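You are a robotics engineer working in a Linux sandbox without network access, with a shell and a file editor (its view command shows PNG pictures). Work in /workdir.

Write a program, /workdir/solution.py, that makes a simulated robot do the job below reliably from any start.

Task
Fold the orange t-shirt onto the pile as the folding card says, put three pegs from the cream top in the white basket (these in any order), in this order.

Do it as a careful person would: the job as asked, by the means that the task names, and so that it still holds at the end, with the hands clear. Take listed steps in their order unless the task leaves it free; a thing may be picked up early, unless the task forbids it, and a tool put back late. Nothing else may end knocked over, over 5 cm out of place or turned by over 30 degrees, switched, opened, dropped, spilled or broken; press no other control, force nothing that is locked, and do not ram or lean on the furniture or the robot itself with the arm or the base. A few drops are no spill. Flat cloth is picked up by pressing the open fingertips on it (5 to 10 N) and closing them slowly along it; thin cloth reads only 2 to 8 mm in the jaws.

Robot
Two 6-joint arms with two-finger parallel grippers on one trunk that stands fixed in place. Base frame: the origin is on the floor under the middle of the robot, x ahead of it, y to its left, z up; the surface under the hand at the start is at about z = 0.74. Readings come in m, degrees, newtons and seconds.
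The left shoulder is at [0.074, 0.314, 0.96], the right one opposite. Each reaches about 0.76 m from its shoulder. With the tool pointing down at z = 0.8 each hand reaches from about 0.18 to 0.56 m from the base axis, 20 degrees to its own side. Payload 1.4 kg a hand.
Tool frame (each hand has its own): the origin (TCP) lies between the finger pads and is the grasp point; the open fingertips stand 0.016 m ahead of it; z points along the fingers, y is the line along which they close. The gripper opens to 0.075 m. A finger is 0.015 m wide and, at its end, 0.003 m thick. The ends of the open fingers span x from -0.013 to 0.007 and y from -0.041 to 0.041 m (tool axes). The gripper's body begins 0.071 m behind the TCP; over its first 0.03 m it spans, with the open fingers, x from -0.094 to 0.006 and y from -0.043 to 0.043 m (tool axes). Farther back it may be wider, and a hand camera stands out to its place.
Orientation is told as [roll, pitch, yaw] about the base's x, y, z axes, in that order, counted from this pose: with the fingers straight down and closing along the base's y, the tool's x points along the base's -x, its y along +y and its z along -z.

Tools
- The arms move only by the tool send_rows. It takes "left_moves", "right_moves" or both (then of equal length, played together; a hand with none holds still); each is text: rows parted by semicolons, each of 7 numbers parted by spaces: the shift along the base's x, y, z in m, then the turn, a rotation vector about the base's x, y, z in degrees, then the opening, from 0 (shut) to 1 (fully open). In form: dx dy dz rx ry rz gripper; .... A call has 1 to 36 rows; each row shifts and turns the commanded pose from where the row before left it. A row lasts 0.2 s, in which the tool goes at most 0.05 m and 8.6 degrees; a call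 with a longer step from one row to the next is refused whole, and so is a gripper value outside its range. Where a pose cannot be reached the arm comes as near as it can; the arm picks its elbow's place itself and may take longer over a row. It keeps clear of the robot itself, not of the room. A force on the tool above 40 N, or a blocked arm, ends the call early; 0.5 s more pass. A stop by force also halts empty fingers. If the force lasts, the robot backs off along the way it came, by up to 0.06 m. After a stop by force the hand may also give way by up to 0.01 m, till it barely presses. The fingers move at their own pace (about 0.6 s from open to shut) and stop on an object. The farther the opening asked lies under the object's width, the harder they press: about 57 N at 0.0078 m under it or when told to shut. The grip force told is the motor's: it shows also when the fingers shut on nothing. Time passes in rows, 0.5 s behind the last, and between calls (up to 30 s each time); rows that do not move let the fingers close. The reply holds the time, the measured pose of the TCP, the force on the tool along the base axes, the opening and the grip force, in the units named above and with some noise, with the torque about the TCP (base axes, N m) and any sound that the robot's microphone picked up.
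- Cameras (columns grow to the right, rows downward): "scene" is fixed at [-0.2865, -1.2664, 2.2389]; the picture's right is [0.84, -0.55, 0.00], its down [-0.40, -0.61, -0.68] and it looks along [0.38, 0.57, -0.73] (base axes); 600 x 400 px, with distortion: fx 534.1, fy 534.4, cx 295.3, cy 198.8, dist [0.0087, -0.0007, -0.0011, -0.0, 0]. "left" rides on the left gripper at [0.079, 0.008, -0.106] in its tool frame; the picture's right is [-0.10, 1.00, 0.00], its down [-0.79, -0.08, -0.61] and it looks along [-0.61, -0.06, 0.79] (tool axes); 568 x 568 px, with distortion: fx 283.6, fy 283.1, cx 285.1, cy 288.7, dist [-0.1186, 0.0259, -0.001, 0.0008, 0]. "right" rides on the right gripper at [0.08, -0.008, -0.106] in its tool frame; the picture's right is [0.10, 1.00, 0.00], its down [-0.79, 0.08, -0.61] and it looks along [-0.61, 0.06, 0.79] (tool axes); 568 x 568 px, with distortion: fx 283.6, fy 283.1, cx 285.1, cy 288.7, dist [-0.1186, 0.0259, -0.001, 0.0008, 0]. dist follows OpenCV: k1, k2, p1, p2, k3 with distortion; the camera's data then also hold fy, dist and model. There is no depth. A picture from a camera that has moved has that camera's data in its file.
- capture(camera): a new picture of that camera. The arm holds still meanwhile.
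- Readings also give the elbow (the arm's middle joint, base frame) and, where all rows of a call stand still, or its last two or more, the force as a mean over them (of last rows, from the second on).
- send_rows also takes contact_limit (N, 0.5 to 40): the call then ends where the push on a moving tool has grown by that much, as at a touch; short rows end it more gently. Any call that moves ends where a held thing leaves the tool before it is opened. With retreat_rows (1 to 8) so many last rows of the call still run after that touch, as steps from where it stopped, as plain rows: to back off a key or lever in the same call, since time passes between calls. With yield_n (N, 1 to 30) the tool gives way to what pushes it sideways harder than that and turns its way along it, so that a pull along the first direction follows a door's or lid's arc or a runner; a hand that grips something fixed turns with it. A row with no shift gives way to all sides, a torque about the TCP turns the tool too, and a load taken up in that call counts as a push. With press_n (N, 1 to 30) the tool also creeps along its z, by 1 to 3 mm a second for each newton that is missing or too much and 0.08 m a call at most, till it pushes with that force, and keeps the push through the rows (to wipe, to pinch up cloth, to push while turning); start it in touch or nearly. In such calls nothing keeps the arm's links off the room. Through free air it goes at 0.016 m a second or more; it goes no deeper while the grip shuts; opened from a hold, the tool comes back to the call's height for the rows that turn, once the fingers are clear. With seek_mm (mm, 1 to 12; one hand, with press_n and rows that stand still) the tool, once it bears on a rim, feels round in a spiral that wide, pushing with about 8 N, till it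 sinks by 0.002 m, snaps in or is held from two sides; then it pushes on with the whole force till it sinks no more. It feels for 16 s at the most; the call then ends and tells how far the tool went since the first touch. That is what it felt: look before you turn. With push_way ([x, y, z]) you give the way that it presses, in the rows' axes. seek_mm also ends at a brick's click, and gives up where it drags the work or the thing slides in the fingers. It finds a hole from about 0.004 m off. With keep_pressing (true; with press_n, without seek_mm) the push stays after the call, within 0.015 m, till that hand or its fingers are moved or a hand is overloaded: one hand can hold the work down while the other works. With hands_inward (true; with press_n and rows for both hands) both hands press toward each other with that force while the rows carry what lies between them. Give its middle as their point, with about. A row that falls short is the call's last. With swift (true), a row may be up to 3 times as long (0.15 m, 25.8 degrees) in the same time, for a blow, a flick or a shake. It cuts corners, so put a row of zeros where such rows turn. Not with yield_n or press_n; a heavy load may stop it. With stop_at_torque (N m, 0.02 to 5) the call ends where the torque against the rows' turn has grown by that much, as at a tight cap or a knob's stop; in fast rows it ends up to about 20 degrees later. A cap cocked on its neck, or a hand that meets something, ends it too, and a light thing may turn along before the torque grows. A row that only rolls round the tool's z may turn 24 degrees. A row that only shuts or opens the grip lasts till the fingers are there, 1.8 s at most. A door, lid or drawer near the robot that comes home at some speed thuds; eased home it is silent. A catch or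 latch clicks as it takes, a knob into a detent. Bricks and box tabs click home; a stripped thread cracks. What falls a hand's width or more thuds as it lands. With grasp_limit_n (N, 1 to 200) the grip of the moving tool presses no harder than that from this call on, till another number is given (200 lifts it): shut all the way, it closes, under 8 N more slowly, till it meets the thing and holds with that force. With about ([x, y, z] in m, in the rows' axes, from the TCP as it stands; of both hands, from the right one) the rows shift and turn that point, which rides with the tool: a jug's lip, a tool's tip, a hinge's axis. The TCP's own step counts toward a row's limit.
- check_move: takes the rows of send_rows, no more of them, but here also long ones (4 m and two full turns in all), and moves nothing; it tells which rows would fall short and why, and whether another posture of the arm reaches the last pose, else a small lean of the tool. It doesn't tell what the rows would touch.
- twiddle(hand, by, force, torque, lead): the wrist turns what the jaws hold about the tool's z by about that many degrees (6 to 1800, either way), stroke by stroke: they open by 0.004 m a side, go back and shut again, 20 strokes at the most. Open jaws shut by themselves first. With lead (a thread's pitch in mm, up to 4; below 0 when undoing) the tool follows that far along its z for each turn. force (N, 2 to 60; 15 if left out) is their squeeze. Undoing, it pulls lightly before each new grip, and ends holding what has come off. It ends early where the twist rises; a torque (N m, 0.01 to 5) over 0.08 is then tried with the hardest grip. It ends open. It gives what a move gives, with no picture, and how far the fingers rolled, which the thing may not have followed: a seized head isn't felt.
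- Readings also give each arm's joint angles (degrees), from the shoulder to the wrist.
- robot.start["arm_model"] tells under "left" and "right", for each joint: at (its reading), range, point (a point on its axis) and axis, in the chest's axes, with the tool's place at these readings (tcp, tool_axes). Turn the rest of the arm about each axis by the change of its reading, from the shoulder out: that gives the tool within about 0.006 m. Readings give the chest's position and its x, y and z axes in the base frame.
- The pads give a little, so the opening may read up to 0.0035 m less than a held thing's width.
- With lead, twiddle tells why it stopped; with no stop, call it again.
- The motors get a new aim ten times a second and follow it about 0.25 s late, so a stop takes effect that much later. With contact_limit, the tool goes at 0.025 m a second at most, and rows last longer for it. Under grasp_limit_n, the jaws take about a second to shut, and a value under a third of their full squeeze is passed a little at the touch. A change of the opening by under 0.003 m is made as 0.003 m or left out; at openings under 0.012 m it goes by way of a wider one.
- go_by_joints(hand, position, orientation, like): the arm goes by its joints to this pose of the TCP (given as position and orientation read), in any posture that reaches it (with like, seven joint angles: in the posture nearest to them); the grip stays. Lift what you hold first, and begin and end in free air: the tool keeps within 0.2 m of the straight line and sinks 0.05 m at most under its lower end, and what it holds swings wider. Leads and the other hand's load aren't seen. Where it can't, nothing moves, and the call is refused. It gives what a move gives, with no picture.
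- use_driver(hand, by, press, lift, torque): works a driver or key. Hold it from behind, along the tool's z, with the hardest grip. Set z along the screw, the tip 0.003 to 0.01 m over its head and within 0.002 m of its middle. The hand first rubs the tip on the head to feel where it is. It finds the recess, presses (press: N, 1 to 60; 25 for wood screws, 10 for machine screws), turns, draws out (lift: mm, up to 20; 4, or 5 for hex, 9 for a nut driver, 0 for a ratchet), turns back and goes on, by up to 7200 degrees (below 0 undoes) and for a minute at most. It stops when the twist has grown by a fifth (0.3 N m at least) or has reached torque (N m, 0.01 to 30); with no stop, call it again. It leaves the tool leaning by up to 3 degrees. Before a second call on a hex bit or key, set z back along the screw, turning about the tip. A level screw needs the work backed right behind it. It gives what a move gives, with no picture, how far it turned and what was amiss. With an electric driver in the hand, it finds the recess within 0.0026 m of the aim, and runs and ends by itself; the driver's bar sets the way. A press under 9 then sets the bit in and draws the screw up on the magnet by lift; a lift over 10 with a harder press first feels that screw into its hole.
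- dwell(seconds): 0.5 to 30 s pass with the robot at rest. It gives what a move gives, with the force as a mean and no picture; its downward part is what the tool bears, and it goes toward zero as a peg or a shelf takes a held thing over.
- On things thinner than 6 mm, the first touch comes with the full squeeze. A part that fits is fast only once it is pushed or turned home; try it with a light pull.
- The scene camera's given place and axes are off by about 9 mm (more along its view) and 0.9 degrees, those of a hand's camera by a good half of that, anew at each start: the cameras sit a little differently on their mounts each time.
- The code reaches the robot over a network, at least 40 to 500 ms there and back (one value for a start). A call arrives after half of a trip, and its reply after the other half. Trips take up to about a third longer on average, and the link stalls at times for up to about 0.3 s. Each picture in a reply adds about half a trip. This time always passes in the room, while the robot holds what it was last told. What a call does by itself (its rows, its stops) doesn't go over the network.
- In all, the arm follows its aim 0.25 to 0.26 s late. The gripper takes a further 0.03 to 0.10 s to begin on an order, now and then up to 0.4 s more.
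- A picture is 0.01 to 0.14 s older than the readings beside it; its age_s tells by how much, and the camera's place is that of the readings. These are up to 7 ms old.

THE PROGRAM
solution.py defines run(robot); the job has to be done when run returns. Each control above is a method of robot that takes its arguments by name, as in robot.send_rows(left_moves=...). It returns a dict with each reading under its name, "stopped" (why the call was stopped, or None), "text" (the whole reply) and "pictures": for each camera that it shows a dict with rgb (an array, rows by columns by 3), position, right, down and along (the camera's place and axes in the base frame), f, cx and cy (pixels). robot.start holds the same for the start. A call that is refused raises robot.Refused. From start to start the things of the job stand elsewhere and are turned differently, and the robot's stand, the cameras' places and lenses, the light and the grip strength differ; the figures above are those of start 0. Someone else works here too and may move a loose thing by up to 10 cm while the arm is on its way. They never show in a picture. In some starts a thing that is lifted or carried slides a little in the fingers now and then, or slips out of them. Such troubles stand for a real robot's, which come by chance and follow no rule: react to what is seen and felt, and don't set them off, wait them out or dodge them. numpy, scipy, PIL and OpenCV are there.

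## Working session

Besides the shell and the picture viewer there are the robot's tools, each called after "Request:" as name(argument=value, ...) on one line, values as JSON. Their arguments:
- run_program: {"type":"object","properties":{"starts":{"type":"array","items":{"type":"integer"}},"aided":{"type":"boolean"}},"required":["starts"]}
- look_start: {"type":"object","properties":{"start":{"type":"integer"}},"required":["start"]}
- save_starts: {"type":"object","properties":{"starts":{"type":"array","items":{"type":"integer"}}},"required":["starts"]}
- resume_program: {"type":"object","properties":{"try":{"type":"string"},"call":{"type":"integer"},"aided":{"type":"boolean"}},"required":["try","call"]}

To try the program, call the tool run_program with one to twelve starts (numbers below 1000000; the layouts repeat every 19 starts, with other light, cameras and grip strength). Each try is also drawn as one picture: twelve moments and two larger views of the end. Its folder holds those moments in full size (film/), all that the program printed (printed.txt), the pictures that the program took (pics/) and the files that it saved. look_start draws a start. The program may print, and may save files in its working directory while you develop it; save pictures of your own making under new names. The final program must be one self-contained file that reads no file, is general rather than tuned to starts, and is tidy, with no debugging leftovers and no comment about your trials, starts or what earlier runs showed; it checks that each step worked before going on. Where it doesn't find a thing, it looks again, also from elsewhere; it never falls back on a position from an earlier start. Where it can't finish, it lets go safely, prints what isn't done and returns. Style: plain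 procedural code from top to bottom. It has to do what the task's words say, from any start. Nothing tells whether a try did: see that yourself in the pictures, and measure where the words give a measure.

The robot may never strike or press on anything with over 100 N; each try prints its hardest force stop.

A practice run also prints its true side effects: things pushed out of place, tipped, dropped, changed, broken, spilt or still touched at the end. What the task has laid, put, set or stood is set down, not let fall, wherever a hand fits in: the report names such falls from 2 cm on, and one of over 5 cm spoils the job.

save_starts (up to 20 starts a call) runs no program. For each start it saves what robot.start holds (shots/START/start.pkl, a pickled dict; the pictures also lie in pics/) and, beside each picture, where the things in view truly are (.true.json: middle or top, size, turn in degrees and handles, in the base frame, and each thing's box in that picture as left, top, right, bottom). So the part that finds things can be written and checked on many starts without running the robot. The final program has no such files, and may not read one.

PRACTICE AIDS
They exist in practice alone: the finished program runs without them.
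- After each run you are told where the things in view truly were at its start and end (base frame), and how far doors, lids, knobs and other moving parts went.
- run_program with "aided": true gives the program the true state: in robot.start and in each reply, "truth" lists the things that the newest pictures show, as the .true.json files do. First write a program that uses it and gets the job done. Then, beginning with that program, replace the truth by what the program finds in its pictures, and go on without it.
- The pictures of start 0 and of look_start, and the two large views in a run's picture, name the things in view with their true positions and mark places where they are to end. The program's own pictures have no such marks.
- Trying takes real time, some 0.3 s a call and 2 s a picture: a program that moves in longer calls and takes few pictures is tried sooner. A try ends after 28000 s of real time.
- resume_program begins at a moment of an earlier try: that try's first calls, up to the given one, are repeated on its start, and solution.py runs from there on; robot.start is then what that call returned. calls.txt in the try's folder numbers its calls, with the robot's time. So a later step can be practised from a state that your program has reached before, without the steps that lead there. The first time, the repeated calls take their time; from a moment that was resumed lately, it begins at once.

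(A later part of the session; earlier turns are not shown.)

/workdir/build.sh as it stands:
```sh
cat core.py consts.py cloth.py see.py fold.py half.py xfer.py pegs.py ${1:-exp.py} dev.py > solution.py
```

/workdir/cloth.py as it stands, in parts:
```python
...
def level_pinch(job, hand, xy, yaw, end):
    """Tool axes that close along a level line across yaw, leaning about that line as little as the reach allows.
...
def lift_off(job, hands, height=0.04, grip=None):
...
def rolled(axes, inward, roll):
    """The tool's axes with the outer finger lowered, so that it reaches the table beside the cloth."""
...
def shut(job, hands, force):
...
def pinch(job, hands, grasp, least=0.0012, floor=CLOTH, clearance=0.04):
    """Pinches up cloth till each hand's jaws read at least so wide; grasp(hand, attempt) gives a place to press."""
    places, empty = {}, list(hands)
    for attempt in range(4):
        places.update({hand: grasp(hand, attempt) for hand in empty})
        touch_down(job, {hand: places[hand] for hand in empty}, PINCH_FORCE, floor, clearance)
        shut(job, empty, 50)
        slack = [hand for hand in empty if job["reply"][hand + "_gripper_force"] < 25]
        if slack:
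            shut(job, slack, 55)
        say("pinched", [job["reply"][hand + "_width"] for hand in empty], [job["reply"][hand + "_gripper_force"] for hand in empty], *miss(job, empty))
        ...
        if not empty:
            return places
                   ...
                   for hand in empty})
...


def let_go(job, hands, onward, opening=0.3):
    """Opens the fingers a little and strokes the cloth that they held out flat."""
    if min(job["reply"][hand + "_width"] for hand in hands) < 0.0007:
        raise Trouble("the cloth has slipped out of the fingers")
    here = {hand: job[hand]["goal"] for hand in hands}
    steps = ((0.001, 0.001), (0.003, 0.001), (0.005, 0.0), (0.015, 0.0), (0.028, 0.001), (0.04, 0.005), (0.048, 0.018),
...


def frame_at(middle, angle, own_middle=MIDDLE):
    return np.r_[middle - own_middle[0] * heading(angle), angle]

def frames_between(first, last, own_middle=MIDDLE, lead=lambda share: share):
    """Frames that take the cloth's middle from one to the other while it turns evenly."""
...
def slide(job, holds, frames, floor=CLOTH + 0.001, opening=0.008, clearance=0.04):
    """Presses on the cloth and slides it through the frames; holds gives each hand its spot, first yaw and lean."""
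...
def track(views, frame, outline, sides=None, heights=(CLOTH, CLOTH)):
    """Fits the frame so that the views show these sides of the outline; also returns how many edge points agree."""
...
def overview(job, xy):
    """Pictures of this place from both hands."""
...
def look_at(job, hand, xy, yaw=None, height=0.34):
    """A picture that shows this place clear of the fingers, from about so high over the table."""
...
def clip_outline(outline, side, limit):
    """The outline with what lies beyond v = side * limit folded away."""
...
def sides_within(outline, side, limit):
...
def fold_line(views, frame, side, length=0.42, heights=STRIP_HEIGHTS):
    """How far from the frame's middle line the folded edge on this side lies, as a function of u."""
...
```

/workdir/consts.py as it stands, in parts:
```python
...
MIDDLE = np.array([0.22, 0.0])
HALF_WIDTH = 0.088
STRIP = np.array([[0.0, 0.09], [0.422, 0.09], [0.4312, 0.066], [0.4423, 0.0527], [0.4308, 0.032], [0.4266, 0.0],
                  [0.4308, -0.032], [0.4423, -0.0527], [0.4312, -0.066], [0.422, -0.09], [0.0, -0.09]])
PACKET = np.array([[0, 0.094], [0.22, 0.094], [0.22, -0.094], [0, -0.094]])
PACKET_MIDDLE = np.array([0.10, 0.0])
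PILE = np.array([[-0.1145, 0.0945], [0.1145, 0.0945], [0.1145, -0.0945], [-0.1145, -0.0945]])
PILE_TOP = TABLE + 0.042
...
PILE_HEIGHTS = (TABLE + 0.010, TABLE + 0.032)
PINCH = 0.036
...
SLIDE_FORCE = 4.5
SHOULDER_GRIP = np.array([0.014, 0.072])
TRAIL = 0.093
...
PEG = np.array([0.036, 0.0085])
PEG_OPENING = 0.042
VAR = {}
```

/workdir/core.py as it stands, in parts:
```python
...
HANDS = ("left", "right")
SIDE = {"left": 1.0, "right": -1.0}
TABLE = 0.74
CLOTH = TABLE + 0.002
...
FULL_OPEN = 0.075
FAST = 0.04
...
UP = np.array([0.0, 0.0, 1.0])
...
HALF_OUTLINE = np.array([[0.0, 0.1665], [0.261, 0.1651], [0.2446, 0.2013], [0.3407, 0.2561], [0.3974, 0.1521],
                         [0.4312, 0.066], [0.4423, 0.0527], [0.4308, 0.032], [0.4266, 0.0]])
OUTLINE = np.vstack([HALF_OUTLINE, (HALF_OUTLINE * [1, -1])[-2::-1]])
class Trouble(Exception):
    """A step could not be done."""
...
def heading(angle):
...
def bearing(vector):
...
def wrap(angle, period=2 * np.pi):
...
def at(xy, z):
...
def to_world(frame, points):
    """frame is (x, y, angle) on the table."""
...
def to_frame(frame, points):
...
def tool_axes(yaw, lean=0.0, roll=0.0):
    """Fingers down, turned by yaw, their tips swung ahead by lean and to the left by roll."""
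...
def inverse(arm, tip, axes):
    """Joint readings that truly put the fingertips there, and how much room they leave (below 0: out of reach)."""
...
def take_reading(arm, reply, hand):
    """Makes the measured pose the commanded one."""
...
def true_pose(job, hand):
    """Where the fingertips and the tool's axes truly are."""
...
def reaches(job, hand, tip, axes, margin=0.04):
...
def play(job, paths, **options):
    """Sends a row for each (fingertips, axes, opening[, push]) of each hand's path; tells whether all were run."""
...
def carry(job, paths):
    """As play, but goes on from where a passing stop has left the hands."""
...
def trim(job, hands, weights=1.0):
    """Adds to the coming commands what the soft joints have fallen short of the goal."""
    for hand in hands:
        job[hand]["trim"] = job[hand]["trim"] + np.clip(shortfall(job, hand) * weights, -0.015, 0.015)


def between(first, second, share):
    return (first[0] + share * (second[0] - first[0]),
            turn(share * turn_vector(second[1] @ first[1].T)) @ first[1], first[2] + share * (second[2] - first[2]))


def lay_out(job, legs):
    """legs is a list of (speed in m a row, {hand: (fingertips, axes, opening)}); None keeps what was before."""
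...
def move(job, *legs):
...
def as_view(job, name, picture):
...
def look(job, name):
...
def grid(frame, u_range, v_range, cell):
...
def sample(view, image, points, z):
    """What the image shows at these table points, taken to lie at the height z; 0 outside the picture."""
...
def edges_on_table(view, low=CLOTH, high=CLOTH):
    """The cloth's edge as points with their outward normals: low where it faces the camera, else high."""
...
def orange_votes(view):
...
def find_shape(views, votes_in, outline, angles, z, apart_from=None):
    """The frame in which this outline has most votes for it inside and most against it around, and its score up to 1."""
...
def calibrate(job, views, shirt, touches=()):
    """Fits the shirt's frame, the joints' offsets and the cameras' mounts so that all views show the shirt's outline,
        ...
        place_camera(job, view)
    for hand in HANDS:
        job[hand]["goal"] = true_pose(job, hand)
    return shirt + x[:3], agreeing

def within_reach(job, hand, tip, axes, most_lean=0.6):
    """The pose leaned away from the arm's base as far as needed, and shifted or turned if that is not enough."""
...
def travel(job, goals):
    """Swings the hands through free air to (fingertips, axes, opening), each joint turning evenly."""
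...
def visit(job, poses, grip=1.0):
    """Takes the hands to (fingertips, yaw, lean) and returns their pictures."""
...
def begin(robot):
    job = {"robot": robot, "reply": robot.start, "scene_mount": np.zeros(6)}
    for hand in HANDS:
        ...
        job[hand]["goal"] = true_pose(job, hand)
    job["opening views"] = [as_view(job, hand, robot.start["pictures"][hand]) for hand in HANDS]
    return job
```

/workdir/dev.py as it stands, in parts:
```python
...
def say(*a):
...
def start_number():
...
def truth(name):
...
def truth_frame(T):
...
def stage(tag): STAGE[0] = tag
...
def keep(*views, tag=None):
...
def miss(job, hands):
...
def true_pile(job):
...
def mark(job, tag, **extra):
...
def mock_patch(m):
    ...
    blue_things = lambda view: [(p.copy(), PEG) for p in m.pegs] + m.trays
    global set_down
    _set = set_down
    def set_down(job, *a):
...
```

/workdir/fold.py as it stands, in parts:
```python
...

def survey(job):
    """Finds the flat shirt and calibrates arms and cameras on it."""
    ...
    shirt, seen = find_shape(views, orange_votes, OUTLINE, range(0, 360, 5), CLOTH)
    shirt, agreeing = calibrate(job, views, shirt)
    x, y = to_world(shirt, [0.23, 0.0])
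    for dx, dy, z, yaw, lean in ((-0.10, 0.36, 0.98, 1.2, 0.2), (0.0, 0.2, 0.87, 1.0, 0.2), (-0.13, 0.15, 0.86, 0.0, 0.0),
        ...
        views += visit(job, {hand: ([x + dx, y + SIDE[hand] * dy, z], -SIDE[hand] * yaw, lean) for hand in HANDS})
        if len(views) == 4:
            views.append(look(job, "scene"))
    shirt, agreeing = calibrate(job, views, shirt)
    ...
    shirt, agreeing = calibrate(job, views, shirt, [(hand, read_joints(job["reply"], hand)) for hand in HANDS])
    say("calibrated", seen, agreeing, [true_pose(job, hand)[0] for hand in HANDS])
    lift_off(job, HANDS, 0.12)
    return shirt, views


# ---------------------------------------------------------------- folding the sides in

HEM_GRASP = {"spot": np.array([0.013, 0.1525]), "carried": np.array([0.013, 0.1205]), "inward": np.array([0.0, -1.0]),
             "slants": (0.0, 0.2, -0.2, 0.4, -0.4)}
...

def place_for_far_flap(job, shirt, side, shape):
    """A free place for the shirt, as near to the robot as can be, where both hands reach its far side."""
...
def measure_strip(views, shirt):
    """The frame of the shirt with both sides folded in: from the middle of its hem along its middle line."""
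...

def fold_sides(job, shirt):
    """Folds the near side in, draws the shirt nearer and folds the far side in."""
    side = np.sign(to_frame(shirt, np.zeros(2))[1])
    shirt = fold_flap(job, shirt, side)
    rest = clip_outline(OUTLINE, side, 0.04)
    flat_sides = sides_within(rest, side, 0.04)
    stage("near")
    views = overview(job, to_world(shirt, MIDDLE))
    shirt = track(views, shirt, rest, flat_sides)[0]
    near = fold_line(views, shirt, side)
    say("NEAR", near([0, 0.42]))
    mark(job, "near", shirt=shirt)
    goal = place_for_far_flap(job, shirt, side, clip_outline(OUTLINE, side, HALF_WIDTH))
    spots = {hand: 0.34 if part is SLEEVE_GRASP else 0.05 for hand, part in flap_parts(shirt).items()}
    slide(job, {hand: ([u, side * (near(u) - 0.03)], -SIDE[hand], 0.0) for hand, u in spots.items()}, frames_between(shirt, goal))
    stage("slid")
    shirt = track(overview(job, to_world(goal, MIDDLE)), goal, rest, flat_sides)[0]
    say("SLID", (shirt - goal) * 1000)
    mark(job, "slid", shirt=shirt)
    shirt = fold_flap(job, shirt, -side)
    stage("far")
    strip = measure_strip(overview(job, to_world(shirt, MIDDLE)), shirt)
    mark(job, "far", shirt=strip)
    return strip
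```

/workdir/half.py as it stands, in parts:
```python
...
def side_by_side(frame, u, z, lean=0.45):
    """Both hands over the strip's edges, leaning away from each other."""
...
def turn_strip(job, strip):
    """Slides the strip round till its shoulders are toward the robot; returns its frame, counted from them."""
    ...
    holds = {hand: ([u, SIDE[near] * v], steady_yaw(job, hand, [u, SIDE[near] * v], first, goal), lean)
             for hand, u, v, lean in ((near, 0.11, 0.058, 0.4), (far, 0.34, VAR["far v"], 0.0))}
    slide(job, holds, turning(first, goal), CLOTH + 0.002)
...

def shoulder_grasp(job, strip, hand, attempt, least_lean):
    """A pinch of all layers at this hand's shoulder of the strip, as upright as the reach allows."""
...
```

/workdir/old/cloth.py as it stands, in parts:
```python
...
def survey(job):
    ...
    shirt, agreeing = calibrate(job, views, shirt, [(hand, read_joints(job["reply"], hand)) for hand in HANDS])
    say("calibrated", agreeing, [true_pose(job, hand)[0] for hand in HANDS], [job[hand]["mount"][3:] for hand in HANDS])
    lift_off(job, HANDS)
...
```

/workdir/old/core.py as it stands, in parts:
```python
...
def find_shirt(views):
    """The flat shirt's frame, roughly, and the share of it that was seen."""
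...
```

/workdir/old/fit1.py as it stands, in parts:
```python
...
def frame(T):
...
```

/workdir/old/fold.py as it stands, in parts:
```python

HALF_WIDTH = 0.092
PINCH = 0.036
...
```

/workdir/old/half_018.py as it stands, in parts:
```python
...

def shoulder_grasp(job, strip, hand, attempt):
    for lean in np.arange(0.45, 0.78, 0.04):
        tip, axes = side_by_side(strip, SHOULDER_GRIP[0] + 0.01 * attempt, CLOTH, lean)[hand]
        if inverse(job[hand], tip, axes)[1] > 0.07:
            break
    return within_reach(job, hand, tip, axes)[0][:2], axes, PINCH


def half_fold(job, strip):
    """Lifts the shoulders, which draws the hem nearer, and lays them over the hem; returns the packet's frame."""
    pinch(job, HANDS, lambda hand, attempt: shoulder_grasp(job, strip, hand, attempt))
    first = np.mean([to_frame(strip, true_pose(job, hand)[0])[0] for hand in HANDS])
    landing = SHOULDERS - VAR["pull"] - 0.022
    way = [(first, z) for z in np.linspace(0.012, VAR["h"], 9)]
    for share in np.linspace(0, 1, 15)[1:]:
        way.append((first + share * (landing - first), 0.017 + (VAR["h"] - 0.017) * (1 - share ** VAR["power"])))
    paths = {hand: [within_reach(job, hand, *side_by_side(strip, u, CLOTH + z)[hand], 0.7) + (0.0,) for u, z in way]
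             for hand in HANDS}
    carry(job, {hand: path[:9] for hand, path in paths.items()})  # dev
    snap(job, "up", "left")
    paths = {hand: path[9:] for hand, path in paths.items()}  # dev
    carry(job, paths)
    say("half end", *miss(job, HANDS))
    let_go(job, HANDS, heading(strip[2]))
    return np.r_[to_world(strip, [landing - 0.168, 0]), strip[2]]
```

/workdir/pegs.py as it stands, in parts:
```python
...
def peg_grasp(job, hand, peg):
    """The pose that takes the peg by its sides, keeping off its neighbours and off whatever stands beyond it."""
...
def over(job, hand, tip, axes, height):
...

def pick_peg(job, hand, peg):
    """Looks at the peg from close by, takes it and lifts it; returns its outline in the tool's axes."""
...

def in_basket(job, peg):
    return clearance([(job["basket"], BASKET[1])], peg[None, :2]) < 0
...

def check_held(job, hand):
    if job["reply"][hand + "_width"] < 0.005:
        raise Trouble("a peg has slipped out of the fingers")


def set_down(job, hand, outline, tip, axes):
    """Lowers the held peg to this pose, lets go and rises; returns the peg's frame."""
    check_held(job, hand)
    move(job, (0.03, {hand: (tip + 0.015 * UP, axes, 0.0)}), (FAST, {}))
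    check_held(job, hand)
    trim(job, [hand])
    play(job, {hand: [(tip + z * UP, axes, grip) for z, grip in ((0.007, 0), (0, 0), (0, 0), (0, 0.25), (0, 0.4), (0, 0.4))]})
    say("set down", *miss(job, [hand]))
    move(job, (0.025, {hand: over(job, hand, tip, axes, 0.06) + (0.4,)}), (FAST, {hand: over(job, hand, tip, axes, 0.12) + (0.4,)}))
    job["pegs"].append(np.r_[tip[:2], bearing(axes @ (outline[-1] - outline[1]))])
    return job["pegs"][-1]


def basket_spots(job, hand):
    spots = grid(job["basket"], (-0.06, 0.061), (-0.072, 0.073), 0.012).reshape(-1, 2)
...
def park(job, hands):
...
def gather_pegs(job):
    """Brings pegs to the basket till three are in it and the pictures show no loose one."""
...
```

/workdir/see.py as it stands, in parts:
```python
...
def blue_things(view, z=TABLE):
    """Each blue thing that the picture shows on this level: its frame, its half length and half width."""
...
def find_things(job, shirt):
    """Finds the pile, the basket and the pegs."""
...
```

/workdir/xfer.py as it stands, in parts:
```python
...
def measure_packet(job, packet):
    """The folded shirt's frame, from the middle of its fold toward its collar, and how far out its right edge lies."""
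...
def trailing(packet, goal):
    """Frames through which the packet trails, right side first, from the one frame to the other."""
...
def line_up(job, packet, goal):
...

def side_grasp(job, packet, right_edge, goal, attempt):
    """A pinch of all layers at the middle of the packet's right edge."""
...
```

```bash
cd /workdir && python3 tv.py v/a.png 6 0.0014 turned runs/019_* 2>&1 | tail -3; cat tv.py
```

```text
# tv.py out cols cell tag runs... : top views of both cameras in the frame of a mark (u up), with the STRIP outline
import sys,pickle,os
from core import *
out,nc,cell=sys.argv[1],int(sys.argv[2]),float(sys.argv[3]);T=[]
U=eval(os.environ.get('U','(-0.04,0.47)'));V=eval(os.environ.get('V','(-0.13,0.13)'));Z=float(os.environ.get('Z',.746))
for run in sys.argv[5:]:
    S=pickle.load(open(run+'/shots.pkl','rb'))
    for sp in sys.argv[4].split(','):
        tag,m=(sp.split(':')+[sp])[:2]
        try: f=pickle.load(open(f'{run}/mark_{m}.pkl','rb'))[2]['shirt']
        except FileNotFoundError: f=np.array([.25,0,0])
        G=grid(f,U,V,cell); best=np.full(G.shape[:2],-1e9); im=np.zeros(G.shape[:2]+(3,),np.uint8)
        for t,v in S:
            if t!=tag: continue
            c=sample(v,v['rgb'],G,Z); dark=cv2.dilate((c.max(-1)<70).astype(np.uint8),np.ones((9,9)))
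            sc=-np.linalg.norm(G-v['place'][:2],axis=-1)-dark*5; k=sc>best; im[k]=c[k]; best[k]=sc[k]
        P=lambda u,v:(int((v-V[0])/cell),int((u-U[0])/cell))
        cv2.rectangle(im,P(0,-.09),P(.4312 if m in('far','turned') else .22,.09),(0,255,255),1); cv2.line(im,P(U[0],0),P(U[1],0),(0,255,255),1)
        im=np.ascontiguousarray(im[::-1,::-1]); cv2.putText(im,run.split('start')[-1]+' '+tag,(3,13),0,0.45,(0,255,255),1); T.append(im)
while len(T)%nc: T.append(T[0]*0)
cv2.imwrite(out,np.vstack([np.hstack(T[i:i+nc]) for i in range(0,len(T),nc)])[:,:,::-1])
```

View /workdir/v/a.png

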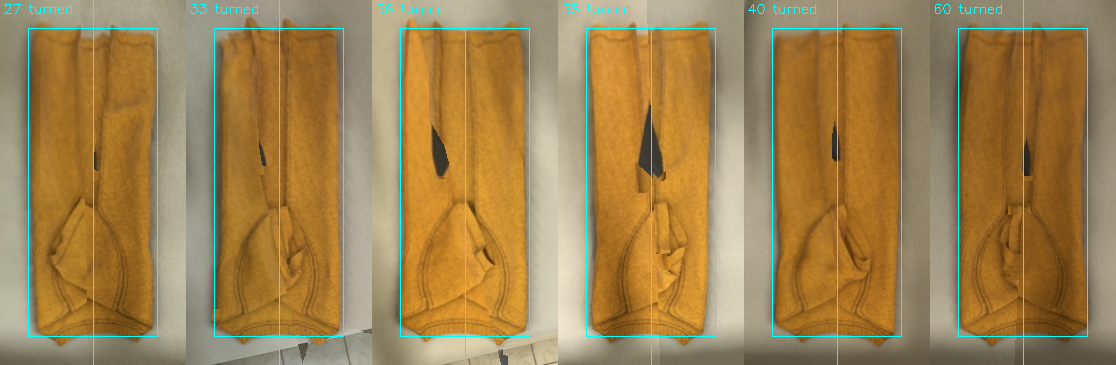

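```bash
cd /workdir && python3 - <<'E'
import pickle,glob,collections,re
for run in sorted(glob.glob('runs/01[3789]_*')):
    try: L=pickle.load(open(run+'/log.pkl','rb'))
    except Exception as e: continue
    o=[]
    for i,(a,b,c) in enumerate(L):
        if c.get('stopped'): o.append((i,str(c['stopped'])[:50],c['left_width'],c['right_width'], 'grasp_limit_n' in b))
    print(run[-12:],len(L),o)
E
grep -h "peg held\|set down\|TROUBLE\|peg seen" runs/019_start3[38]/say.txt | cut -c1-160
```

```text
013_start113 92 []
/013_start17 100 [(60, 'stopped in row 22 (left hand): the arm was blocked', 0.0072, 0.0079, False)]
/013_start19 96 [(64, 'stopped in row 3 (left hand): the arm was blocked ', 0.0078, 0.003, False), (65, 'stopped in row 1 (left hand): the arm was blocked ', 0.0078, 0.003, False), (66, 'stopped in row 1 (left hand): the arm was blocked ', 0.0078, 0.003, False), (68, 'stopped in row 6 (right hand): the arm was blocked', 0.0226, 0.0218, False), (69, 'stopped in row 2 (left hand): the arm was blocked ', 0.0226, 0.0218, False), (70, 'stopped in row 4 (left hand): the arm was blocked ', 0.0226, 0.0218, False)]
/013_start35 105 []
/013_start41 94 []
/013_start94 91 [(60, 'stopped in row 3 (right hand): the force on the to', 0.0359, 0.0357, False)]
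017_start132 103 []
/017_start27 103 []
/017_start34 97 []
/017_start36 104 [(97, 'stopped in row 2 (right hand): the force on the to', 0.0749, 0.0586, False)]
/017_start38 106 []
/017_start60 107 []
/018_start27 102 []
/018_start33 100 []
/018_start36 101 [(88, 'stopped in row 6 (right hand): the held thing left', 0.0746, 0.0114, False)]
/018_start38 77 [(73, 'stopped in row 5 (left hand): the held thing left ', 0.0004, 0.0032, False)]
/018_start40 96 []
/018_start60 96 []
/019_start27 202 [(129, 'stopped in row 3 (left hand): the force on the too', 0.0417, 0.0745, False)]
/019_start33 189 []
/019_start36 224 []
/019_start38 227 [(137, 'stopped in row 1 (left hand): the force on the too', 0.0376, 0.075, True), (154, 'stopped in row 3 (left hand): the force on the too', 0.0415, 0.075, False)]
/019_start40 188 []
/019_start60 186 []
peg seen [ 0.366   0.2769 -2.7693] [0.3822 0.7327] [ 9.6002 -2.1881]
peg held 0.0137 l [-0.1  2.6  1.8] rot [-0.4  0.2  0.1]
set down l [-2.6  0.2 -0.1] rot [-0.1 -0.2  0.3]
peg seen [0.3461 0.1562 1.6556] [-4.5222 -3.4324] [ 1.7126 -4.6318]
peg held 0.0146 l [-2.7  0.5  0.5] rot [ 0.7 -0.  -0.7]
set down l [0.6 0.7 0.6] rot [ 0.1 -0.3 -0.2]
peg seen [ 0.3413 -0.5565  1.2049] [-4.7696 -7.3424] [-5.4874 -6.2457]
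peg held 0.0139 r [0.3 2.2 1.4] rot [ 0.1  0.1 -1.3]
set down r [ 1.  -9.  -0.3] rot [ 0.4  0.7 -1. ]
peg seen [ 0.3412 -0.007   0.8313] [-7.4244 -7.0225] [-1.0646 -1.784 ]
peg held 0.0144 l [-3.7  2.2  0.1] rot [ 0.6  0.1 -0.4]
set down l [3.8 0.4 3.3] rot [-0.1 -0.4 -0.3]
peg seen [ 0.3281  0.4758 -2.5726] [2.839  1.5167] [13.5049  0.3936]
peg held 0.0376 l [-2.7 -2.4  4.6] rot [0.2 0.8 0.1]
TROUBLE the fingers missed a peg Traceback (most recent call last):
peg seen [ 0.3272  0.4761 -2.5745] [1.0361 3.5675] [12.6405  0.6705]
peg held 0.0137 l [-1.   0.7 -0.2] rot [-0.3  0.1 -0.1]
set down l [-3.9 -0.3 -1.7] rot [-0.4  1.6 -0.7]
peg seen [0.4257 0.4552 3.098 ] [ 0.6386 -0.3723] [12.5196 -5.4565]
peg held 0.0139 l [-2.5  1.4  3.2] rot [-0.1  1.2 -0.4]
set down l [-2.4  1.1 -0.7] rot [ 0.1  0.9 -0.7]
peg seen [ 0.2285 -0.5614  1.8157] [-0.7566 -3.1948] [-2.2956 -4.4698]
peg held 0.0 r [ 1.6 -4.7  5.7] rot [ 1.   0.1 -1.3]
TROUBLE the fingers missed a peg Traceback (most recent call last):
peg seen [ 0.2106 -0.4861  1.7974] [-4.6905 -4.5867] [-3.7244 -3.614 ]
peg held 0.015 r [ 9.8 -4.4  4.9] rot [-1.1  0.7  0.3]
set down r [1.4 1.7 0.9] rot [ 0.7  0.4 -0.5]
peg seen [ 0.2923 -0.0145  0.8862] [ -7.6579 -14.5099] [-1.3346 -4.9329]
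peg held 0.0137 l [ 0.3 -2.1 -0. ] rot [-0.1 -0.5  0.3]
set down l [-1.1 -1.1  1.4] rot [ 0.   0.3 -0.5]
```

```bash
cd /workdir && python3 - <<'E'
import re
def sub(path, old, new, count=1):
    s=open(path).read(); assert s.count(old)>=1, (path, old[:60]); open(path,'w').write(s.replace(old,new,count))

# ---- consts
sub('consts.py','HALF_WIDTH = 0.088','HALF_WIDTH = 0.09')
sub('consts.py','SHOULDER_GRIP = np.array([0.014, 0.072])','SHOULDER_GRIP = np.array([0.014, 0.075])')
sub('consts.py','''STRIP = np.array([[0.0, 0.09], [0.422, 0.09], [0.4312, 0.066], [0.4423, 0.0527], [0.4308, 0.032], [0.4266, 0.0],
                  [0.4308, -0.032], [0.4423, -0.0527], [0.4312, -0.066], [0.422, -0.09], [0.0, -0.09]])''',
'''HALF_STRIP = np.vstack([[[0.0, 0.086], [0.42, 0.095]], HALF_OUTLINE[5:]])
STRIP = np.vstack([HALF_STRIP, (HALF_STRIP * [1, -1])[-2::-1]])''')

# ---- cloth
sub('cloth.py','''    for hand in hands:
        job[hand]["grip"] = 0.0
''','''    for hand in hands:
        job[hand]["grip"] = 0.0
        if job["reply"]["stopped"]:
            take_reading(job[hand], job["reply"], hand)
            job[hand]["goal"] = true_pose(job, hand)


def holding(job, hands, least=0.0008):
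    return all(job["reply"][hand + "_width"] > least for hand in hands)
''')
sub('cloth.py','shut(job, slack, 55)','shut(job, slack, 200)')
sub('cloth.py','''    if min(job["reply"][hand + "_width"] for hand in hands) < 0.0007:
        raise Trouble("the cloth has slipped out of the fingers")
''','')
sub('cloth.py','''def frame_at(middle''','''def feel_down(job, hand, tip, axes, grip, beyond=0.012):
    """Lowers the hand to this pose, or so much beyond it, and stops where it meets something."""
    move(job, (0.025, {hand: (tip + 0.026 * UP, axes, grip)}))
    trim(job, [hand])
    play(job, {hand: [(tip + 0.02 * UP, axes, grip)]})
    for _ in range(3):
        heights = np.arange(min(true_pose(job, hand)[0][2], tip[2] + 0.02) - 0.003, tip[2] - beyond, -0.003)
        whole = len(heights) == 0 or play(job, {hand: [(at(tip, z), axes, grip) for z in heights]}, contact_limit=6)
        say("felt", whole, (true_pose(job, hand)[0] - tip) * 1000)
        if whole or true_pose(job, hand)[0][2] < tip[2] + 0.011:
            break


def frame_at(middle''')

# ---- fold
s=open('fold.py').read()
a=s.index('def survey'); b=s.index('    shirt, agreeing = calibrate(job, views, shirt)\n    x, y')
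s=s[:a]+'''def find_shirt(job):
    """The flat shirt's rough frame and the pictures that show it."""
    views = []
    for x, y, z, yaw, lean in ((0.3, 0.195, 1.02, 0.35, 0.25), (0.36, 0.3, 1.04, 0.0, 0.35), (0.28, 0.36, 1.04, 0.7, 0.3)):
        views += visit(job, {hand: ([x, SIDE[hand] * y - 0.075, z], -SIDE[hand] * yaw - 0.05, lean) for hand in HANDS})
        shirt, seen = find_shape(views, orange_votes, OUTLINE, range(0, 360, 5), CLOTH)
        say("shirt seen", seen)
        if seen > 0.5:
            return shirt, views
    raise Trouble("the t-shirt is not to be seen")


def survey(job):
    """Finds the flat shirt and calibrates arms and cameras on it."""
    shirt, views = find_shirt(job)
'''+s[b:]
s=s.replace('''        if len(views) == 4:
''','''        if yaw > 1.1:
''').replace('say("calibrated", seen, agreeing','say("calibrated", agreeing').replace('''    lift_off(job, HANDS, 0.12)
    return shirt, views''','''    lift_off(job, HANDS, 0.12)
    if sum(agreeing) < 400:
        raise Trouble("the t-shirt does not lie flat")
    job["first"], job["edge"] = shirt, to_world(shirt, OUTLINE)[:, 0].min() - 0.02
    return shirt''')
a=s.index('HEM_GRASP ='); b=s.index('def place_for_far_flap')
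s=s[:a]+'''# Where a side is pinched, how far inside that spot the pinch truly holds, and how far out the crease is to lie there.
HEM_GRASP = {"spot": np.array([0.013, 0.1525]), "hold": np.array([0.001, -0.032]), "crease": 0.087, "along": (-0.02, 0.2),
             "inward": np.array([0.0, -1.0]), "slants": (0.0, 0.2, -0.2, 0.4, -0.4), "rest": 0.007}
SLEEVE_GRASP = {"spot": np.array([0.3335, 0.2385]), "hold": np.array([0.003, -0.0385]), "crease": 0.094, "along": (0.24, 0.44),
                "inward": np.array([-0.7, -0.7]), "slants": (0.28, 0.0, 0.5, -0.26, 0.7, -0.52), "rest": 0.016}


def flap_parts(shirt):
    """Which hand takes the hem's corner and which the sleeve's tip."""
    return dict(zip(HANDS, (SLEEVE_GRASP, HEM_GRASP) if np.sin(shirt[2]) > 0 else (HEM_GRASP, SLEEVE_GRASP)))


def flap_grasp(job, shirt, side, hand, part, attempt):
    """The pinch nearest to the hem's corner or the sleeve's tip that the hand reaches; farther in at each attempt."""
    best = (np.inf, None)
    end = to_world(shirt, (part["spot"] + part["hold"]) * [1, -side] + [0, side * (2 * part["crease"] - 0.04)])
    for inset in np.arange(0.012 * attempt, 0.06, 0.004):
        xy = to_world(shirt, (part["spot"] + inset * part["inward"]) * [1, side])
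        for slant in part["slants"]:
            cost = 40 * inset + 0.7 * abs(slant - part["slants"][0])
            found = level_pinch(job, hand, xy, shirt[2] - side * slant, end) if cost < best[0] else None
            if found and cost + found[0] < best[0]:
                inward = found[1][:2, 1] * np.sign(found[1][:2, 1] @ (to_world(shirt, MIDDLE) - xy))
                best = (cost + found[0], (xy, rolled(found[1], inward, 0.05), PINCH))
                note = (hand, inset, slant, "lean", round(np.degrees(found[0])), "yaw", round(np.degrees(bearing(found[1][:, 1])) - 90))  # dev
    if best[1] is None:
        raise Trouble("a side of the t-shirt is out of reach")
    say("grasp", *note)
    return best[1]


def fold_over(job, shirt, side, parts):
    """Lifts these parts of one side and lays them over onto the back; returns the frame that the shirt is drawn to."""
    flip = np.array([1, side])
    places = pinch(job, list(parts), lambda hand, attempt: flap_grasp(job, shirt, side, hand, parts[hand], attempt))
    paths = {hand: [] for hand in parts}
    for hand, part in parts.items():
        start = to_frame(shirt, true_pose(job, hand)[0]) * flip
        held = to_frame(shirt, places[hand][0]) * flip + part["hold"]
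        axis, upright = part["crease"] + 0.010, tool_axes(bearing(places[hand][1][:, 1]) - np.pi / 2)
        for t in np.linspace(0.2, np.pi, 14):
            share = t / np.pi
            r = (start[1] - axis) * (1 - share) + max(held[1] - part["crease"], 0.02) * share
            uv = np.array([start[0] * (1 - share) + held[0] * share, axis + r * np.cos(t)])
            z = 0.007 + (0.7 * (1 - 0.28 * share) * r + 0.008) * np.sin(t) + (part["rest"] - 0.007) * share ** 3
            axes = between((0, places[hand][1], 0), (0, upright, 0), share)[1]
            paths[hand].append(within_reach(job, hand, at(to_world(shirt, uv * flip), CLOTH + z), axes, 0.8) + (0.0,))
    carry(job, paths)
    say("end", *miss(job, parts))
    onward = -side * heading(shirt[2] + np.pi / 2)
    let_go(job, list(parts), onward)
    return shirt - np.r_[0.008 * onward, 0]


def unfolded_parts(views, shirt, side):
    """The parts of this side that still lie outside the crease, each with its outermost spot."""
    parts = {}
    for hand, part in flap_parts(shirt).items():
        points = grid(shirt, part["along"], sorted((side * 0.13, side * (part["spot"][1] + 0.02))), 0.004)
        votes = sum(sample(view, orange_votes(view), points, CLOTH + 0.005) for view in views)
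        uv = to_frame(shirt, points[votes > 0.5]) * [1, side]
        say("unfolded", hand, len(uv))
        if len(uv) > 30:
            spot = uv[np.argmax(uv @ [-0.2 * (part is HEM_GRASP), 1])] + [0.01 * (part is HEM_GRASP), -0.014]
            parts[hand] = dict(part, spot=spot, inward=np.array([0.0, -1.0]))
    return parts


def fold_side(job, shirt, side, outline, sides=None):
    """Folds this side in till nothing of it lies outside; the shirt is then known by these sides of the outline."""
    parts = flap_parts(shirt)
    for _ in range(3):
        shirt = fold_over(job, shirt, side, parts)
        views = overview(job, to_world(shirt, MIDDLE))
        shirt = track(views, shirt, outline, sides)[0]
        parts = unfolded_parts(views, shirt, side)
        if not parts:
            return shirt, views
    raise Trouble("a side of the t-shirt does not stay folded in")


'''+s[b:]
a=s.index('def fold_sides')
s=s[:a]+'''def fold_sides(job, shirt):
    """Folds the near side in, draws the shirt nearer and folds the far side in."""
    stage("flat")
    views = overview(job, to_world(shirt, MIDDLE))
    found = find_shape(views, orange_votes, OUTLINE, np.degrees(shirt[2]) + np.arange(-30, 31, 5), CLOTH)[0]
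    say("FLAT", (track(views, found, OUTLINE)[0] - shirt) * 1000)
    shirt = track(views, found, OUTLINE)[0]
    side = np.sign(to_frame(shirt, np.zeros(2))[1])
    rest = clip_outline(OUTLINE, side, 0.04)
    flat_sides = sides_within(rest, side, 0.04)
    stage("near")
    shirt, views = fold_side(job, shirt, side, rest, flat_sides)
    near = fold_line(views, shirt, side)
    say("NEAR", near([0, 0.42]))
    mark(job, "near", shirt=shirt)
    goal = place_for_far_flap(job, shirt, side, clip_outline(OUTLINE, side, HALF_WIDTH))
    spots = {hand: 0.34 if part is SLEEVE_GRASP else 0.05 for hand, part in flap_parts(shirt).items()}
    slide(job, {hand: ([u, side * (near(u) - 0.03)], -SIDE[hand], 0.0) for hand, u in spots.items()}, frames_between(shirt, goal))
    stage("slid")
    shirt = track(overview(job, to_world(goal, MIDDLE)), goal, rest, flat_sides)[0]
    say("SLID", (shirt - goal) * 1000)
    mark(job, "slid", shirt=shirt)
    stage("far")
    shirt, views = fold_side(job, shirt, -side, STRIP)
    strip = measure_strip(views, shirt)
    mark(job, "far", shirt=strip)
    return strip
'''
open('fold.py','w').write(s)

# ---- half
s=open('half.py').read()
s=s.replace('VAR["far v"]','0.045')
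a=s.index('def shoulder_grasp')
s=s[:a]+'''def shoulder_grasp(job, strip, hand, attempt):
    """A pinch of all layers at this hand's shoulder of the strip, leaning no more than the reach asks."""
    u, roll = SHOULDER_GRIP[0] + (0, -0.004, 0.005, 0.012)[attempt], VAR["shoulder roll"] + (0, 0.03, 0, -0.03)[attempt]
    poses = [side_by_side(strip, u, CLOTH, lean)[hand] for lean in np.arange(0.38, 0.78, 0.04)]
    poses = [(tip, rolled(axes, heading(strip[2]), roll)) for tip, axes in poses]
    tip, axes = within_reach(job, hand, *max(poses, key=lambda pose: min(inverse(job[hand], *pose)[1], 0.07)))
    return tip[:2], axes, 0.042


def half_fold(job, strip):
    """Lifts the shoulders, which draws the hem nearer, and lays them over the hem; returns the packet's frame."""
    pinch(job, HANDS, lambda hand, attempt: shoulder_grasp(job, strip, hand, attempt), 0.0026)
    held = {hand: true_pose(job, hand) for hand in HANDS}
    first = np.mean([to_frame(strip, tip)[0] for tip, _ in held.values()])
    landing = VAR["landing"]
    way = [(first, z) for z in np.linspace(0.014, VAR["h"], 9)]
    for share in np.sin(np.linspace(0, 1.2, 17)[1:]) / np.sin(1.2):
        way.append((first + share * (landing - first), 0.017 + (VAR["h"] - 0.017) * (1 - share ** VAR["power"])))
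    paths = {hand: [] for hand in HANDS}
    for i, (u, z) in enumerate(way, 1):
        for hand, (tip, axes) in side_by_side(strip, u, CLOTH + z, 0.42).items():
            tip = tip + at(SIDE[hand] * VAR["spread"] * min(i / 8, 1) * heading(strip[2] + np.pi / 2), 0)
            axes = between(held[hand] + (0,), (tip, axes, 0), min(i / 4, 1))[1]
            paths[hand].append(within_reach(job, hand, tip, axes, 0.7) + (0.0,))
    carry(job, paths)
    say("half end", *miss(job, HANDS))
    if not holding(job, HANDS):
        raise Trouble("a shoulder has slipped out of the fingers")
    let_go(job, HANDS, heading(strip[2]))
    return np.r_[to_world(strip, [landing - 0.18, 0]), strip[2]]
'''
open('half.py','w').write(s)

# ---- xfer
s=open('xfer.py').read()
a=s.index('def side_grasp')
s=s[:a]+'''def towing_lean(job, spot, packet, goal):
    """How far the fingers have to lean ahead to reach this spot of the packet, here and on the pile."""
    stations = ((packet, CLOTH), (packet, CLOTH + 0.06), (goal, PILE_TOP), (goal, PILE_TOP + 0.06))
    return next((lean for lean in np.arange(0, 0.5, 0.04) if all(
        reaches(job, "right", at(to_world(frame, spot), z), tool_axes(frame[2], lean), 0.07) for frame, z in stations)), 0.5)


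def side_grasp(packet, right_edge, lean, attempt):
    """A pinch of all layers at the middle of the packet's right edge."""
    opening = 0.04 + 0.004 * attempt
    spot = [PACKET_MIDDLE[0], -right_edge - 0.005 + (0, 0.003, -0.003, 0.003)[attempt] + opening / 2]
    axes = rolled(tool_axes(packet[2], lean), heading(packet[2] + np.pi / 2), (0.12, 0.08, 0.15, 0.05)[attempt])
    return to_world(packet, spot), axes, opening


def measure_pile(job, packet):
    """Looks at the pile again; returns the line of its right edge."""
    for height in (0.34, 0.34, 0.4):
        views = [look_at(job, "right", job["pile"][:2], job["pile"][2], height)]
        found, seen = find_shape(views, orange_votes, PILE, range(-45, 46, 5), TABLE + 0.025, to_world(packet, PACKET))
        fitted, agreeing = track(views, found, PILE, heights=PILE_HEIGHTS)
        say("PILE", fitted, (fitted - job["pile"]) * 1000, agreeing, (fitted - true_pile(job)) * 1000, seen)
        moved = np.linalg.norm(fitted[:2] - job["pile"][:2])
        if seen > 0.4:
            job["pile"] = fitted
            if moved < 0.04:
                return fold_line(views, on_pile(fitted), -1, 0.226, PILE_HEIGHTS)
    raise Trouble("the pile is not to be seen")


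def on_pile(pile):
    """The frame of a packet that lies square on the pile."""
    return np.r_[to_world(pile, [-0.112, 0]), pile[2]]


def follow_pile(job, right_edge):
    """Allows for how far the cloth has drawn the pile along."""
    view = look(job, "right")
    keep(view, tag="tow")
    try:
        shift = fold_line([view], on_pile(job["pile"]), -1, 0.226, PILE_HEIGHTS) - right_edge
    except Trouble:
        say("no pile edge")
        return
    say("PILE DRAWN", shift([0, 0.112, 0.224]) * 1000, (true_pile(job) - job["pile"]) * 1000)
    if shift(0.14) > 0.008:
        job["pile"] = np.r_[to_world(job["pile"], [0, -min(shift(0.14), 0.035)]), job["pile"][2]]


def landing_frame(pile):
    """Where to tow the packet: it springs back a little when it is let go."""
    return frame_at(to_world(pile, [VAR["pile u"], VAR["pile v"]]), pile[2] + VAR["pile turn"], [0.112, 0])


def tow(job, packet, right_edge, pile_edge):
    """Takes the packet by the middle of its right side, draws it up onto the pile and lays that side down.

    Tells whether the pinch held when it was first lifted; if not, the packet still lies about where it lay.
    """
    hand, goal, lift = "right", landing_frame(job["pile"]), VAR["lift"]
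    lean = towing_lean(job, [PACKET_MIDDLE[0], 0.015 - right_edge], packet, goal)
    say("tow lean", lean)
    xy = pinch(job, [hand], lambda _, attempt: side_grasp(packet, right_edge, lean, attempt), 0.0048, CLOTH + 0.002, 0.06)[hand][0]
    spot = to_frame(packet, xy)

    def pose(frame, short, z, grip=0.0):
        return within_reach(job, hand, at(to_world(frame, spot + [0, short]), z), tool_axes(frame[2], lean), 0.9) + (grip,)

    frames = trailing(packet, np.r_[to_world(goal, [0, 0.55 * lift]), goal[2]])
    path = [pose(frame, 0, min(TABLE + 0.02 * i, PILE_TOP + lift)) for i, frame in enumerate(frames[1:], 1)]
    carry(job, {hand: path[:3]})
    if not holding(job, [hand], 0.002):
        put_down(job, hand, CLOTH + 0.015)
        return False
    carry(job, {hand: path[3:] + path[-1:]})
    say("towed", *miss(job, [hand]))
    trim(job, [hand], np.array([0.7, 0.7, 0.3]))
    follow_pile(job, pile_edge)
    goal = landing_frame(job["pile"])
    start = to_frame(goal, job[hand]["goal"][0])[1] - spot[1]
    carry(job, {hand: [pose(goal, start * (1 - share), PILE_TOP + lift - share * (lift - 0.012)) for share in np.linspace(0, 1, 7)[1:]]})
    say("laid", *miss(job, [hand]))
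    if not holding(job, [hand]):
        raise Trouble("the folded t-shirt has slipped out of the fingers")
    carry(job, {hand: [pose(goal, -d, PILE_TOP + z, grip) for d, z, grip in (
        (0, 0.012, 0.2), (0.002, 0.014, 0.4), (0.004, 0.016, 0.55), (0.008, 0.018, 0.55), (0.014, 0.03, 0.55), (0.016, 0.07, 0.55))]})
    return True


def pat(job, hand, frame, spots, floor):
    """Presses the cloth down with the open fingertips at these spots of the frame."""
    legs = []
    for spot in spots:
        tip, axes = within_reach(job, hand, at(to_world(frame, spot), floor), tool_axes(frame[2]))
        above = within_reach(job, hand, tip + 0.055 * UP, axes) + (0.7,)
        legs += [(FAST, {hand: above}), (0.02, {hand: (tip, axes, 0.7)}), (FAST, {}), (FAST, {hand: above})]
    move(job, *legs)


def overhang(job):
    """How far the cloth on the pile reaches out over the pile's edges."""
    view = look_at(job, "right", job["pile"][:2], job["pile"][2])
    uv = np.abs(to_frame(job["pile"], edges_on_table(view, PILE_TOP, PILE_TOP + 0.01)[0])) - PILE[1]
    return np.percentile(np.r_[uv.max(1)[uv.max(1) < 0.12], 0.0], 97)


def lay_on_pile(job, packet):
    """Lines the packet up beside the pile, tows it onto the pile and pats it flat."""
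    stage("packet")
    packet = measure_packet(job, packet)[0]
    mark(job, "half", shirt=packet)
    packet = line_up(job, packet, on_pile(job["pile"]))
    for _ in range(3):
        stage("staged")
        packet, right_edge = measure_packet(job, packet)
        mark(job, "staged", shirt=packet)
        stage("pile")
        park(job, ["left"])
        if tow(job, packet, right_edge, measure_pile(job, packet)):
            break
    else:
        raise Trouble("the folded t-shirt slips out of the fingers")
    stage("done")  # dev
    look_at(job, "right", job["pile"][:2], job["pile"][2])  # dev
    mark(job, "done", pile=job["pile"])
    pat(job, "right", job["pile"], [[0, -0.05], [0, 0], [0, 0.05], [-0.075, 0.045], [-0.075, -0.045], [0.07, -0.045], [0.07, 0.045]],
        PILE_TOP + 0.002)
    stage("patted")
    out = overhang(job)
    say("OVERHANG", out, "PILE MOVED", (true_pile(job) - job["pile"]) * 1000)
    mark(job, "patted", pile=job["pile"])
    if out > 0.03:
        print("Not done well: the t-shirt hangs over the pile's edge.")
'''
open('xfer.py','w').write(s)

sub('cloth.py','''def frame_at(middle''','''def put_down(job, hand, floor):
    """Lowers what the hand may still hold toward this level, opens the fingers and rises."""
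    tip, axes = job[hand]["goal"]
    if job[hand]["grip"] == 0 and holding(job, [hand]):
        heights = np.arange(tip[2] - 0.005, floor, -0.005)
        play(job, {hand: [within_reach(job, hand, at(tip, z), axes) + (0.0,) for z in np.r_[tip[2], heights]]}, contact_limit=8)
    play(job, {hand: [job[hand]["goal"] + (0.5,)] * 3})
    lift_off(job, [hand], max(0.0, TABLE + 0.12 - job[hand]["goal"][0][2]))


def frame_at(middle''')

# ---- pegs
s=open('pegs.py').read()
a=s.index('def pick_peg'); b=s.index('def in_basket')
s=s[:a]+'''def still_there(job, hand, peg):
    """Looks at the peg from where the hand is, notes its place and tells whether it lies about as was thought."""
    view = look(job, hand)
    keep(view, tag="peg")
    seen = [frame for frame, half in blue_things(view) if 0.018 < half[0] < 0.052 and half[1] < 0.022
            and not in_basket(job, frame) and np.linalg.norm(frame[:2] - peg[:2]) < 0.16]
    if not seen:
        say("peg not seen")
        return False
    found = min(seen, key=lambda frame: np.linalg.norm(frame[:2] - peg[:2]))
    change = np.r_[found[:2] - peg[:2], wrap(found[2] - peg[2], np.pi)]
    say("peg seen", found, change * 1000)
    peg += change
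    return np.linalg.norm(change[:2]) < 0.02 and abs(change[2]) < 0.25


def approach_peg(job, hand, peg):
    """Brings the open fingers low over the peg, looking at it on the way; returns the pose that takes it."""
    for _ in range(4):
        travel(job, {hand: over(job, hand, *peg_grasp(job, hand, peg), 0.11) + (PEG_OPENING / FULL_OPEN,)})
        if still_there(job, hand, peg):
            (tip, axes), before = peg_grasp(job, hand, peg), peg.copy()
            travel(job, {hand: over(job, hand, tip, axes, 0.08) + (PEG_OPENING / FULL_OPEN,)})
            move(job, (0.03, {hand: over(job, hand, tip, axes, 0.04) + (None,)}))
            if still_there(job, hand, peg):
                return tip + at(peg - before, max(0.011 * axes[2, 0], -0.007 * axes[2, 0])), axes
            lift_off(job, [hand], 0.07)
    raise Trouble("a peg is not where it was")


def pick_peg(job, hand, peg):
    """Takes the peg and lifts it; returns its outline in the tool's axes."""
    feel_down(job, hand, *approach_peg(job, hand, peg), PEG_OPENING / FULL_OPEN)
    shut(job, [hand], 30)
    tip, axes = true_pose(job, hand)
    say("peg held", job["reply"][hand + "_width"], job["reply"][hand + "_gripper_force"], *miss(job, [hand]))
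    if not 0.006 < job["reply"][hand + "_width"] < 0.024:
        raise Trouble("the fingers missed a peg")
    move(job, (0.025, {hand: over(job, hand, tip, axes, 0.04) + (0.0,)}), (FAST, {hand: over(job, hand, tip, axes, 0.11) + (0.0,)}))
    job["pegs"] = [other for other in job["pegs"] if other is not peg]
    level = tip[2] - 0.001 - max(0.011 * axes[2, 0], -0.007 * axes[2, 0])
    outline = np.array([at(to_world(np.r_[tip[:2], peg[2]], [u, v]), level) for u in np.linspace(-PEG[0], PEG[0], 7) for v in (-PEG[1], PEG[1])])
    return (outline - tip) @ axes


'''+s[b:]
a=s.index('def check_held'); b=s.index('def basket_spots')
s=s[:a]+'''def check_held(job, hand):
    if not holding(job, [hand], 0.005):
        raise Trouble("a peg has slipped out of the fingers")


def set_down(job, hand, outline, tip, axes):
    """Lowers the held peg toward this pose till it rests, lets go and rises; returns the peg's frame."""
    check_held(job, hand)
    feel_down(job, hand, tip, axes, 0.0)
    check_held(job, hand)
    play(job, {hand: [job[hand]["goal"] + (grip,) for grip in (0.25, 0.4, 0.4)]})
    say("set down", (true_pose(job, hand)[0] - tip) * 1000)
    move(job, (0.025, {hand: over(job, hand, tip, axes, 0.06) + (0.4,)}), (FAST, {hand: over(job, hand, tip, axes, 0.12) + (0.4,)}))
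    job["pegs"].append(np.r_[tip[:2], bearing(axes @ (outline[-1] - outline[1]))])
    return job["pegs"][-1]


'''+s[b:]
s=s.replace('''                for hand in HANDS:
                    lift_off(job, [hand], max(0.0, TABLE + 0.1 - job[hand]["goal"][0][2]))
''','''                for hand in HANDS:
                    put_down(job, hand, TABLE)
''')
open('pegs.py','w').write(s)
sub('core.py','''job = {"robot": robot, "reply": robot.start, "scene_mount": np.zeros(6)}''','''job = {"robot": robot, "reply": robot.start, "scene_mount": np.zeros(6)}''')
sub('core.py','''    job["opening views"] = [as_view(job, hand, robot.start["pictures"][hand]) for hand in HANDS]\n''','')
open('exp.py','w').write('''

BASE = {"shoulder roll": 0.07, "h": 0.215, "landing": 0.304, "power": 3.0, "spread": 0.004, "lift": 0.10, "pile u": 0.002, "pile v": -0.012, "pile turn": 0.03, "cloth": True}
VARIANTS = {
    20: {},
    42: {"h": 0.2, "power": 2.0},
    24: {"h": 0.215, "power": 2.0, "landing": 0.29},
    26: {"h": 0.23, "power": 2.5, "landing": 0.30},
    29: {"h": 0.215, "power": 3.0, "landing": 0.285},
    31: {"h": 0.23, "power": 3.0, "landing": 0.285}}


def run(robot):
    job = begin(robot)
    VAR.update(BASE, **VARIANTS.get(start_number(), {}))
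    say("variant", VAR)
    shirt = survey(job)
    job["true0"] = truth_frame(truth("orange t-shirt"))
    stage("around")
    find_things(job, shirt)
    say("ROUGH PILE", (job["pile"] - true_pile(job)) * 1000)
    mark(job, "survey", shirt=shirt)
    if VAR["cloth"]:
        strip = turn_strip(job, fold_sides(job, shirt))
        mark(job, "turned", shirt=strip)
        lay_on_pile(job, half_fold(job, strip))
    gather_pegs(job)
    park(job, HANDS)
''')
sub('dev.py','''    global set_down
''','''    global unfolded_parts, overhang
    unfolded_parts = lambda *a: {}
    overhang = lambda job: look_at(job, "right", job["pile"][:2], job["pile"][2]) and 0.0
    global set_down
''')
E
grep -h "^calibrated" runs/01[789]_*/say.txt | cut -c1-110; sh build.sh && G='tow lean' python3 mock.py 20 42 24 26 29 31 2>&1 | tail -40
```

```text
calibrated [215, 219, 170, 153, 51, 349, 251, 242, 230, 223, 252] [array([ 0.3857, -0.0246,  0.7419]), array([
calibrated [262, 206, 152, 123, 153, 352, 232, 220, 218, 235, 212] [array([0.3831, 0.1135, 0.7422]), array([ 0
calibrated [173, 230, 172, 138, 76, 378, 241, 266, 237, 231, 207] [array([ 0.3962, -0.124 ,  0.742 ]), array([
calibrated [179, 230, 139, 156, 59, 214, 319, 169, 256, 192, 212] [array([0.4191, 0.0064, 0.7418]), array([ 0.
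calibrated [210, 259, 107, 160, 32, 236, 352, 201, 237, 230, 214] [array([0.3876, 0.0465, 0.7419]), array([ 0.
calibrated [268, 208, 118, 153, 74, 357, 244, 262, 227, 228, 254] [array([0.3914, 0.1161, 0.7421]), array([ 0.
calibrated 0.87158495 [271, 211, 154, 127, 154, 363, 226, 226, 211, 226, 195] [array([0.3793, 0.1167, 0.7421])
calibrated 0.7770647 [163, 196, 147, 172, 53, 223, 291, 209, 233, 206, 117] [array([ 0.4769, -0.04  ,  0.7418]
calibrated 0.80415934 [170, 229, 129, 158, 62, 202, 310, 163, 254, 194, 209] [array([0.4134, 0.0087, 0.7418]),
calibrated 0.72136676 [211, 261, 126, 155, 35, 232, 360, 194, 246, 222, 216] [array([0.3869, 0.0462, 0.7419]),
calibrated 0.8764473 [173, 331, 107, 180, 92, 212, 349, 236, 275, 188, 233] [array([ 0.395 , -0.1465,  0.7419]
calibrated 0.7976627 [276, 205, 115, 149, 73, 353, 255, 228, 223, 217, 232] [array([0.3883, 0.1196, 0.7421]), 
calibrated 0.88742566 [274, 210, 153, 131, 154, 358, 239, 230, 208, 233, 202] [array([0.383 , 0.1156, 0.7422])
calibrated 0.775364 [166, 199, 148, 167, 50, 231, 287, 203, 233, 229, 116] [array([ 0.4767, -0.039 ,  0.7418])
calibrated 0.8040222 [180, 229, 126, 156, 66, 200, 313, 160, 261, 192, 211] [array([0.413 , 0.0099, 0.7418]), 
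calibrated 0.7117515 [213, 266, 131, 152, 36, 233, 359, 201, 243, 209, 219] [array([0.387 , 0.0455, 0.7419]), 
calibrated 0.88116056 [171, 329, 122, 182, 95, 208, 350, 222, 277, 187, 229] [array([ 0.3933, -0.148 ,  0.7419
calibrated 0.8062216 [276, 206, 118, 149, 73, 354, 249, 229, 218, 222, 219] [array([0.3839, 0.1198, 0.7421]), 
tow lean 0.32
tow lean 0.0
tow lean 0.5
tow lean 0.5
tow lean 0.5
tow lean 0.44
start 20 t 259.4 cpu 21 {'near.body': 10, 'far.arms': 4, 'far.table': 9, 'turned.arms': -29, 'packet.arms': -29, 'staged.arms': -13, 'pegs.table': 2, 'pegs.white ba': 12}
start 42 t 258.3 cpu 20 {'far.arms': 4, 'turned.arms': -29, 'packet.arms': -27, 'staged.arms': -22, 'pegs.white ba': 4}
start 24 t 268.8 cpu 24 {'near.body': 11, 'far.arms': -7, 'turned.arms': -31, 'packet.arms': -31, 'staged.arms': -25, 'pegs.table': -12}
start 26 t 254.1 cpu 13 {'far.table': -1, 'turned.arms': -28, 'packet.arms': -24, 'staged.arms': -12}
start 29 t 267.9 cpu 18 {'turned.arms': -31, 'packet.arms': -28, 'staged.arms': -23, 'pegs.table': -2}
start 31 t 266.4 cpu 23 {'far.arms': 10, 'far.table': -5, 'turned.arms': -29, 'packet.arms': -34, 'staged.arms': -23, 'pegs.table': -8}
```

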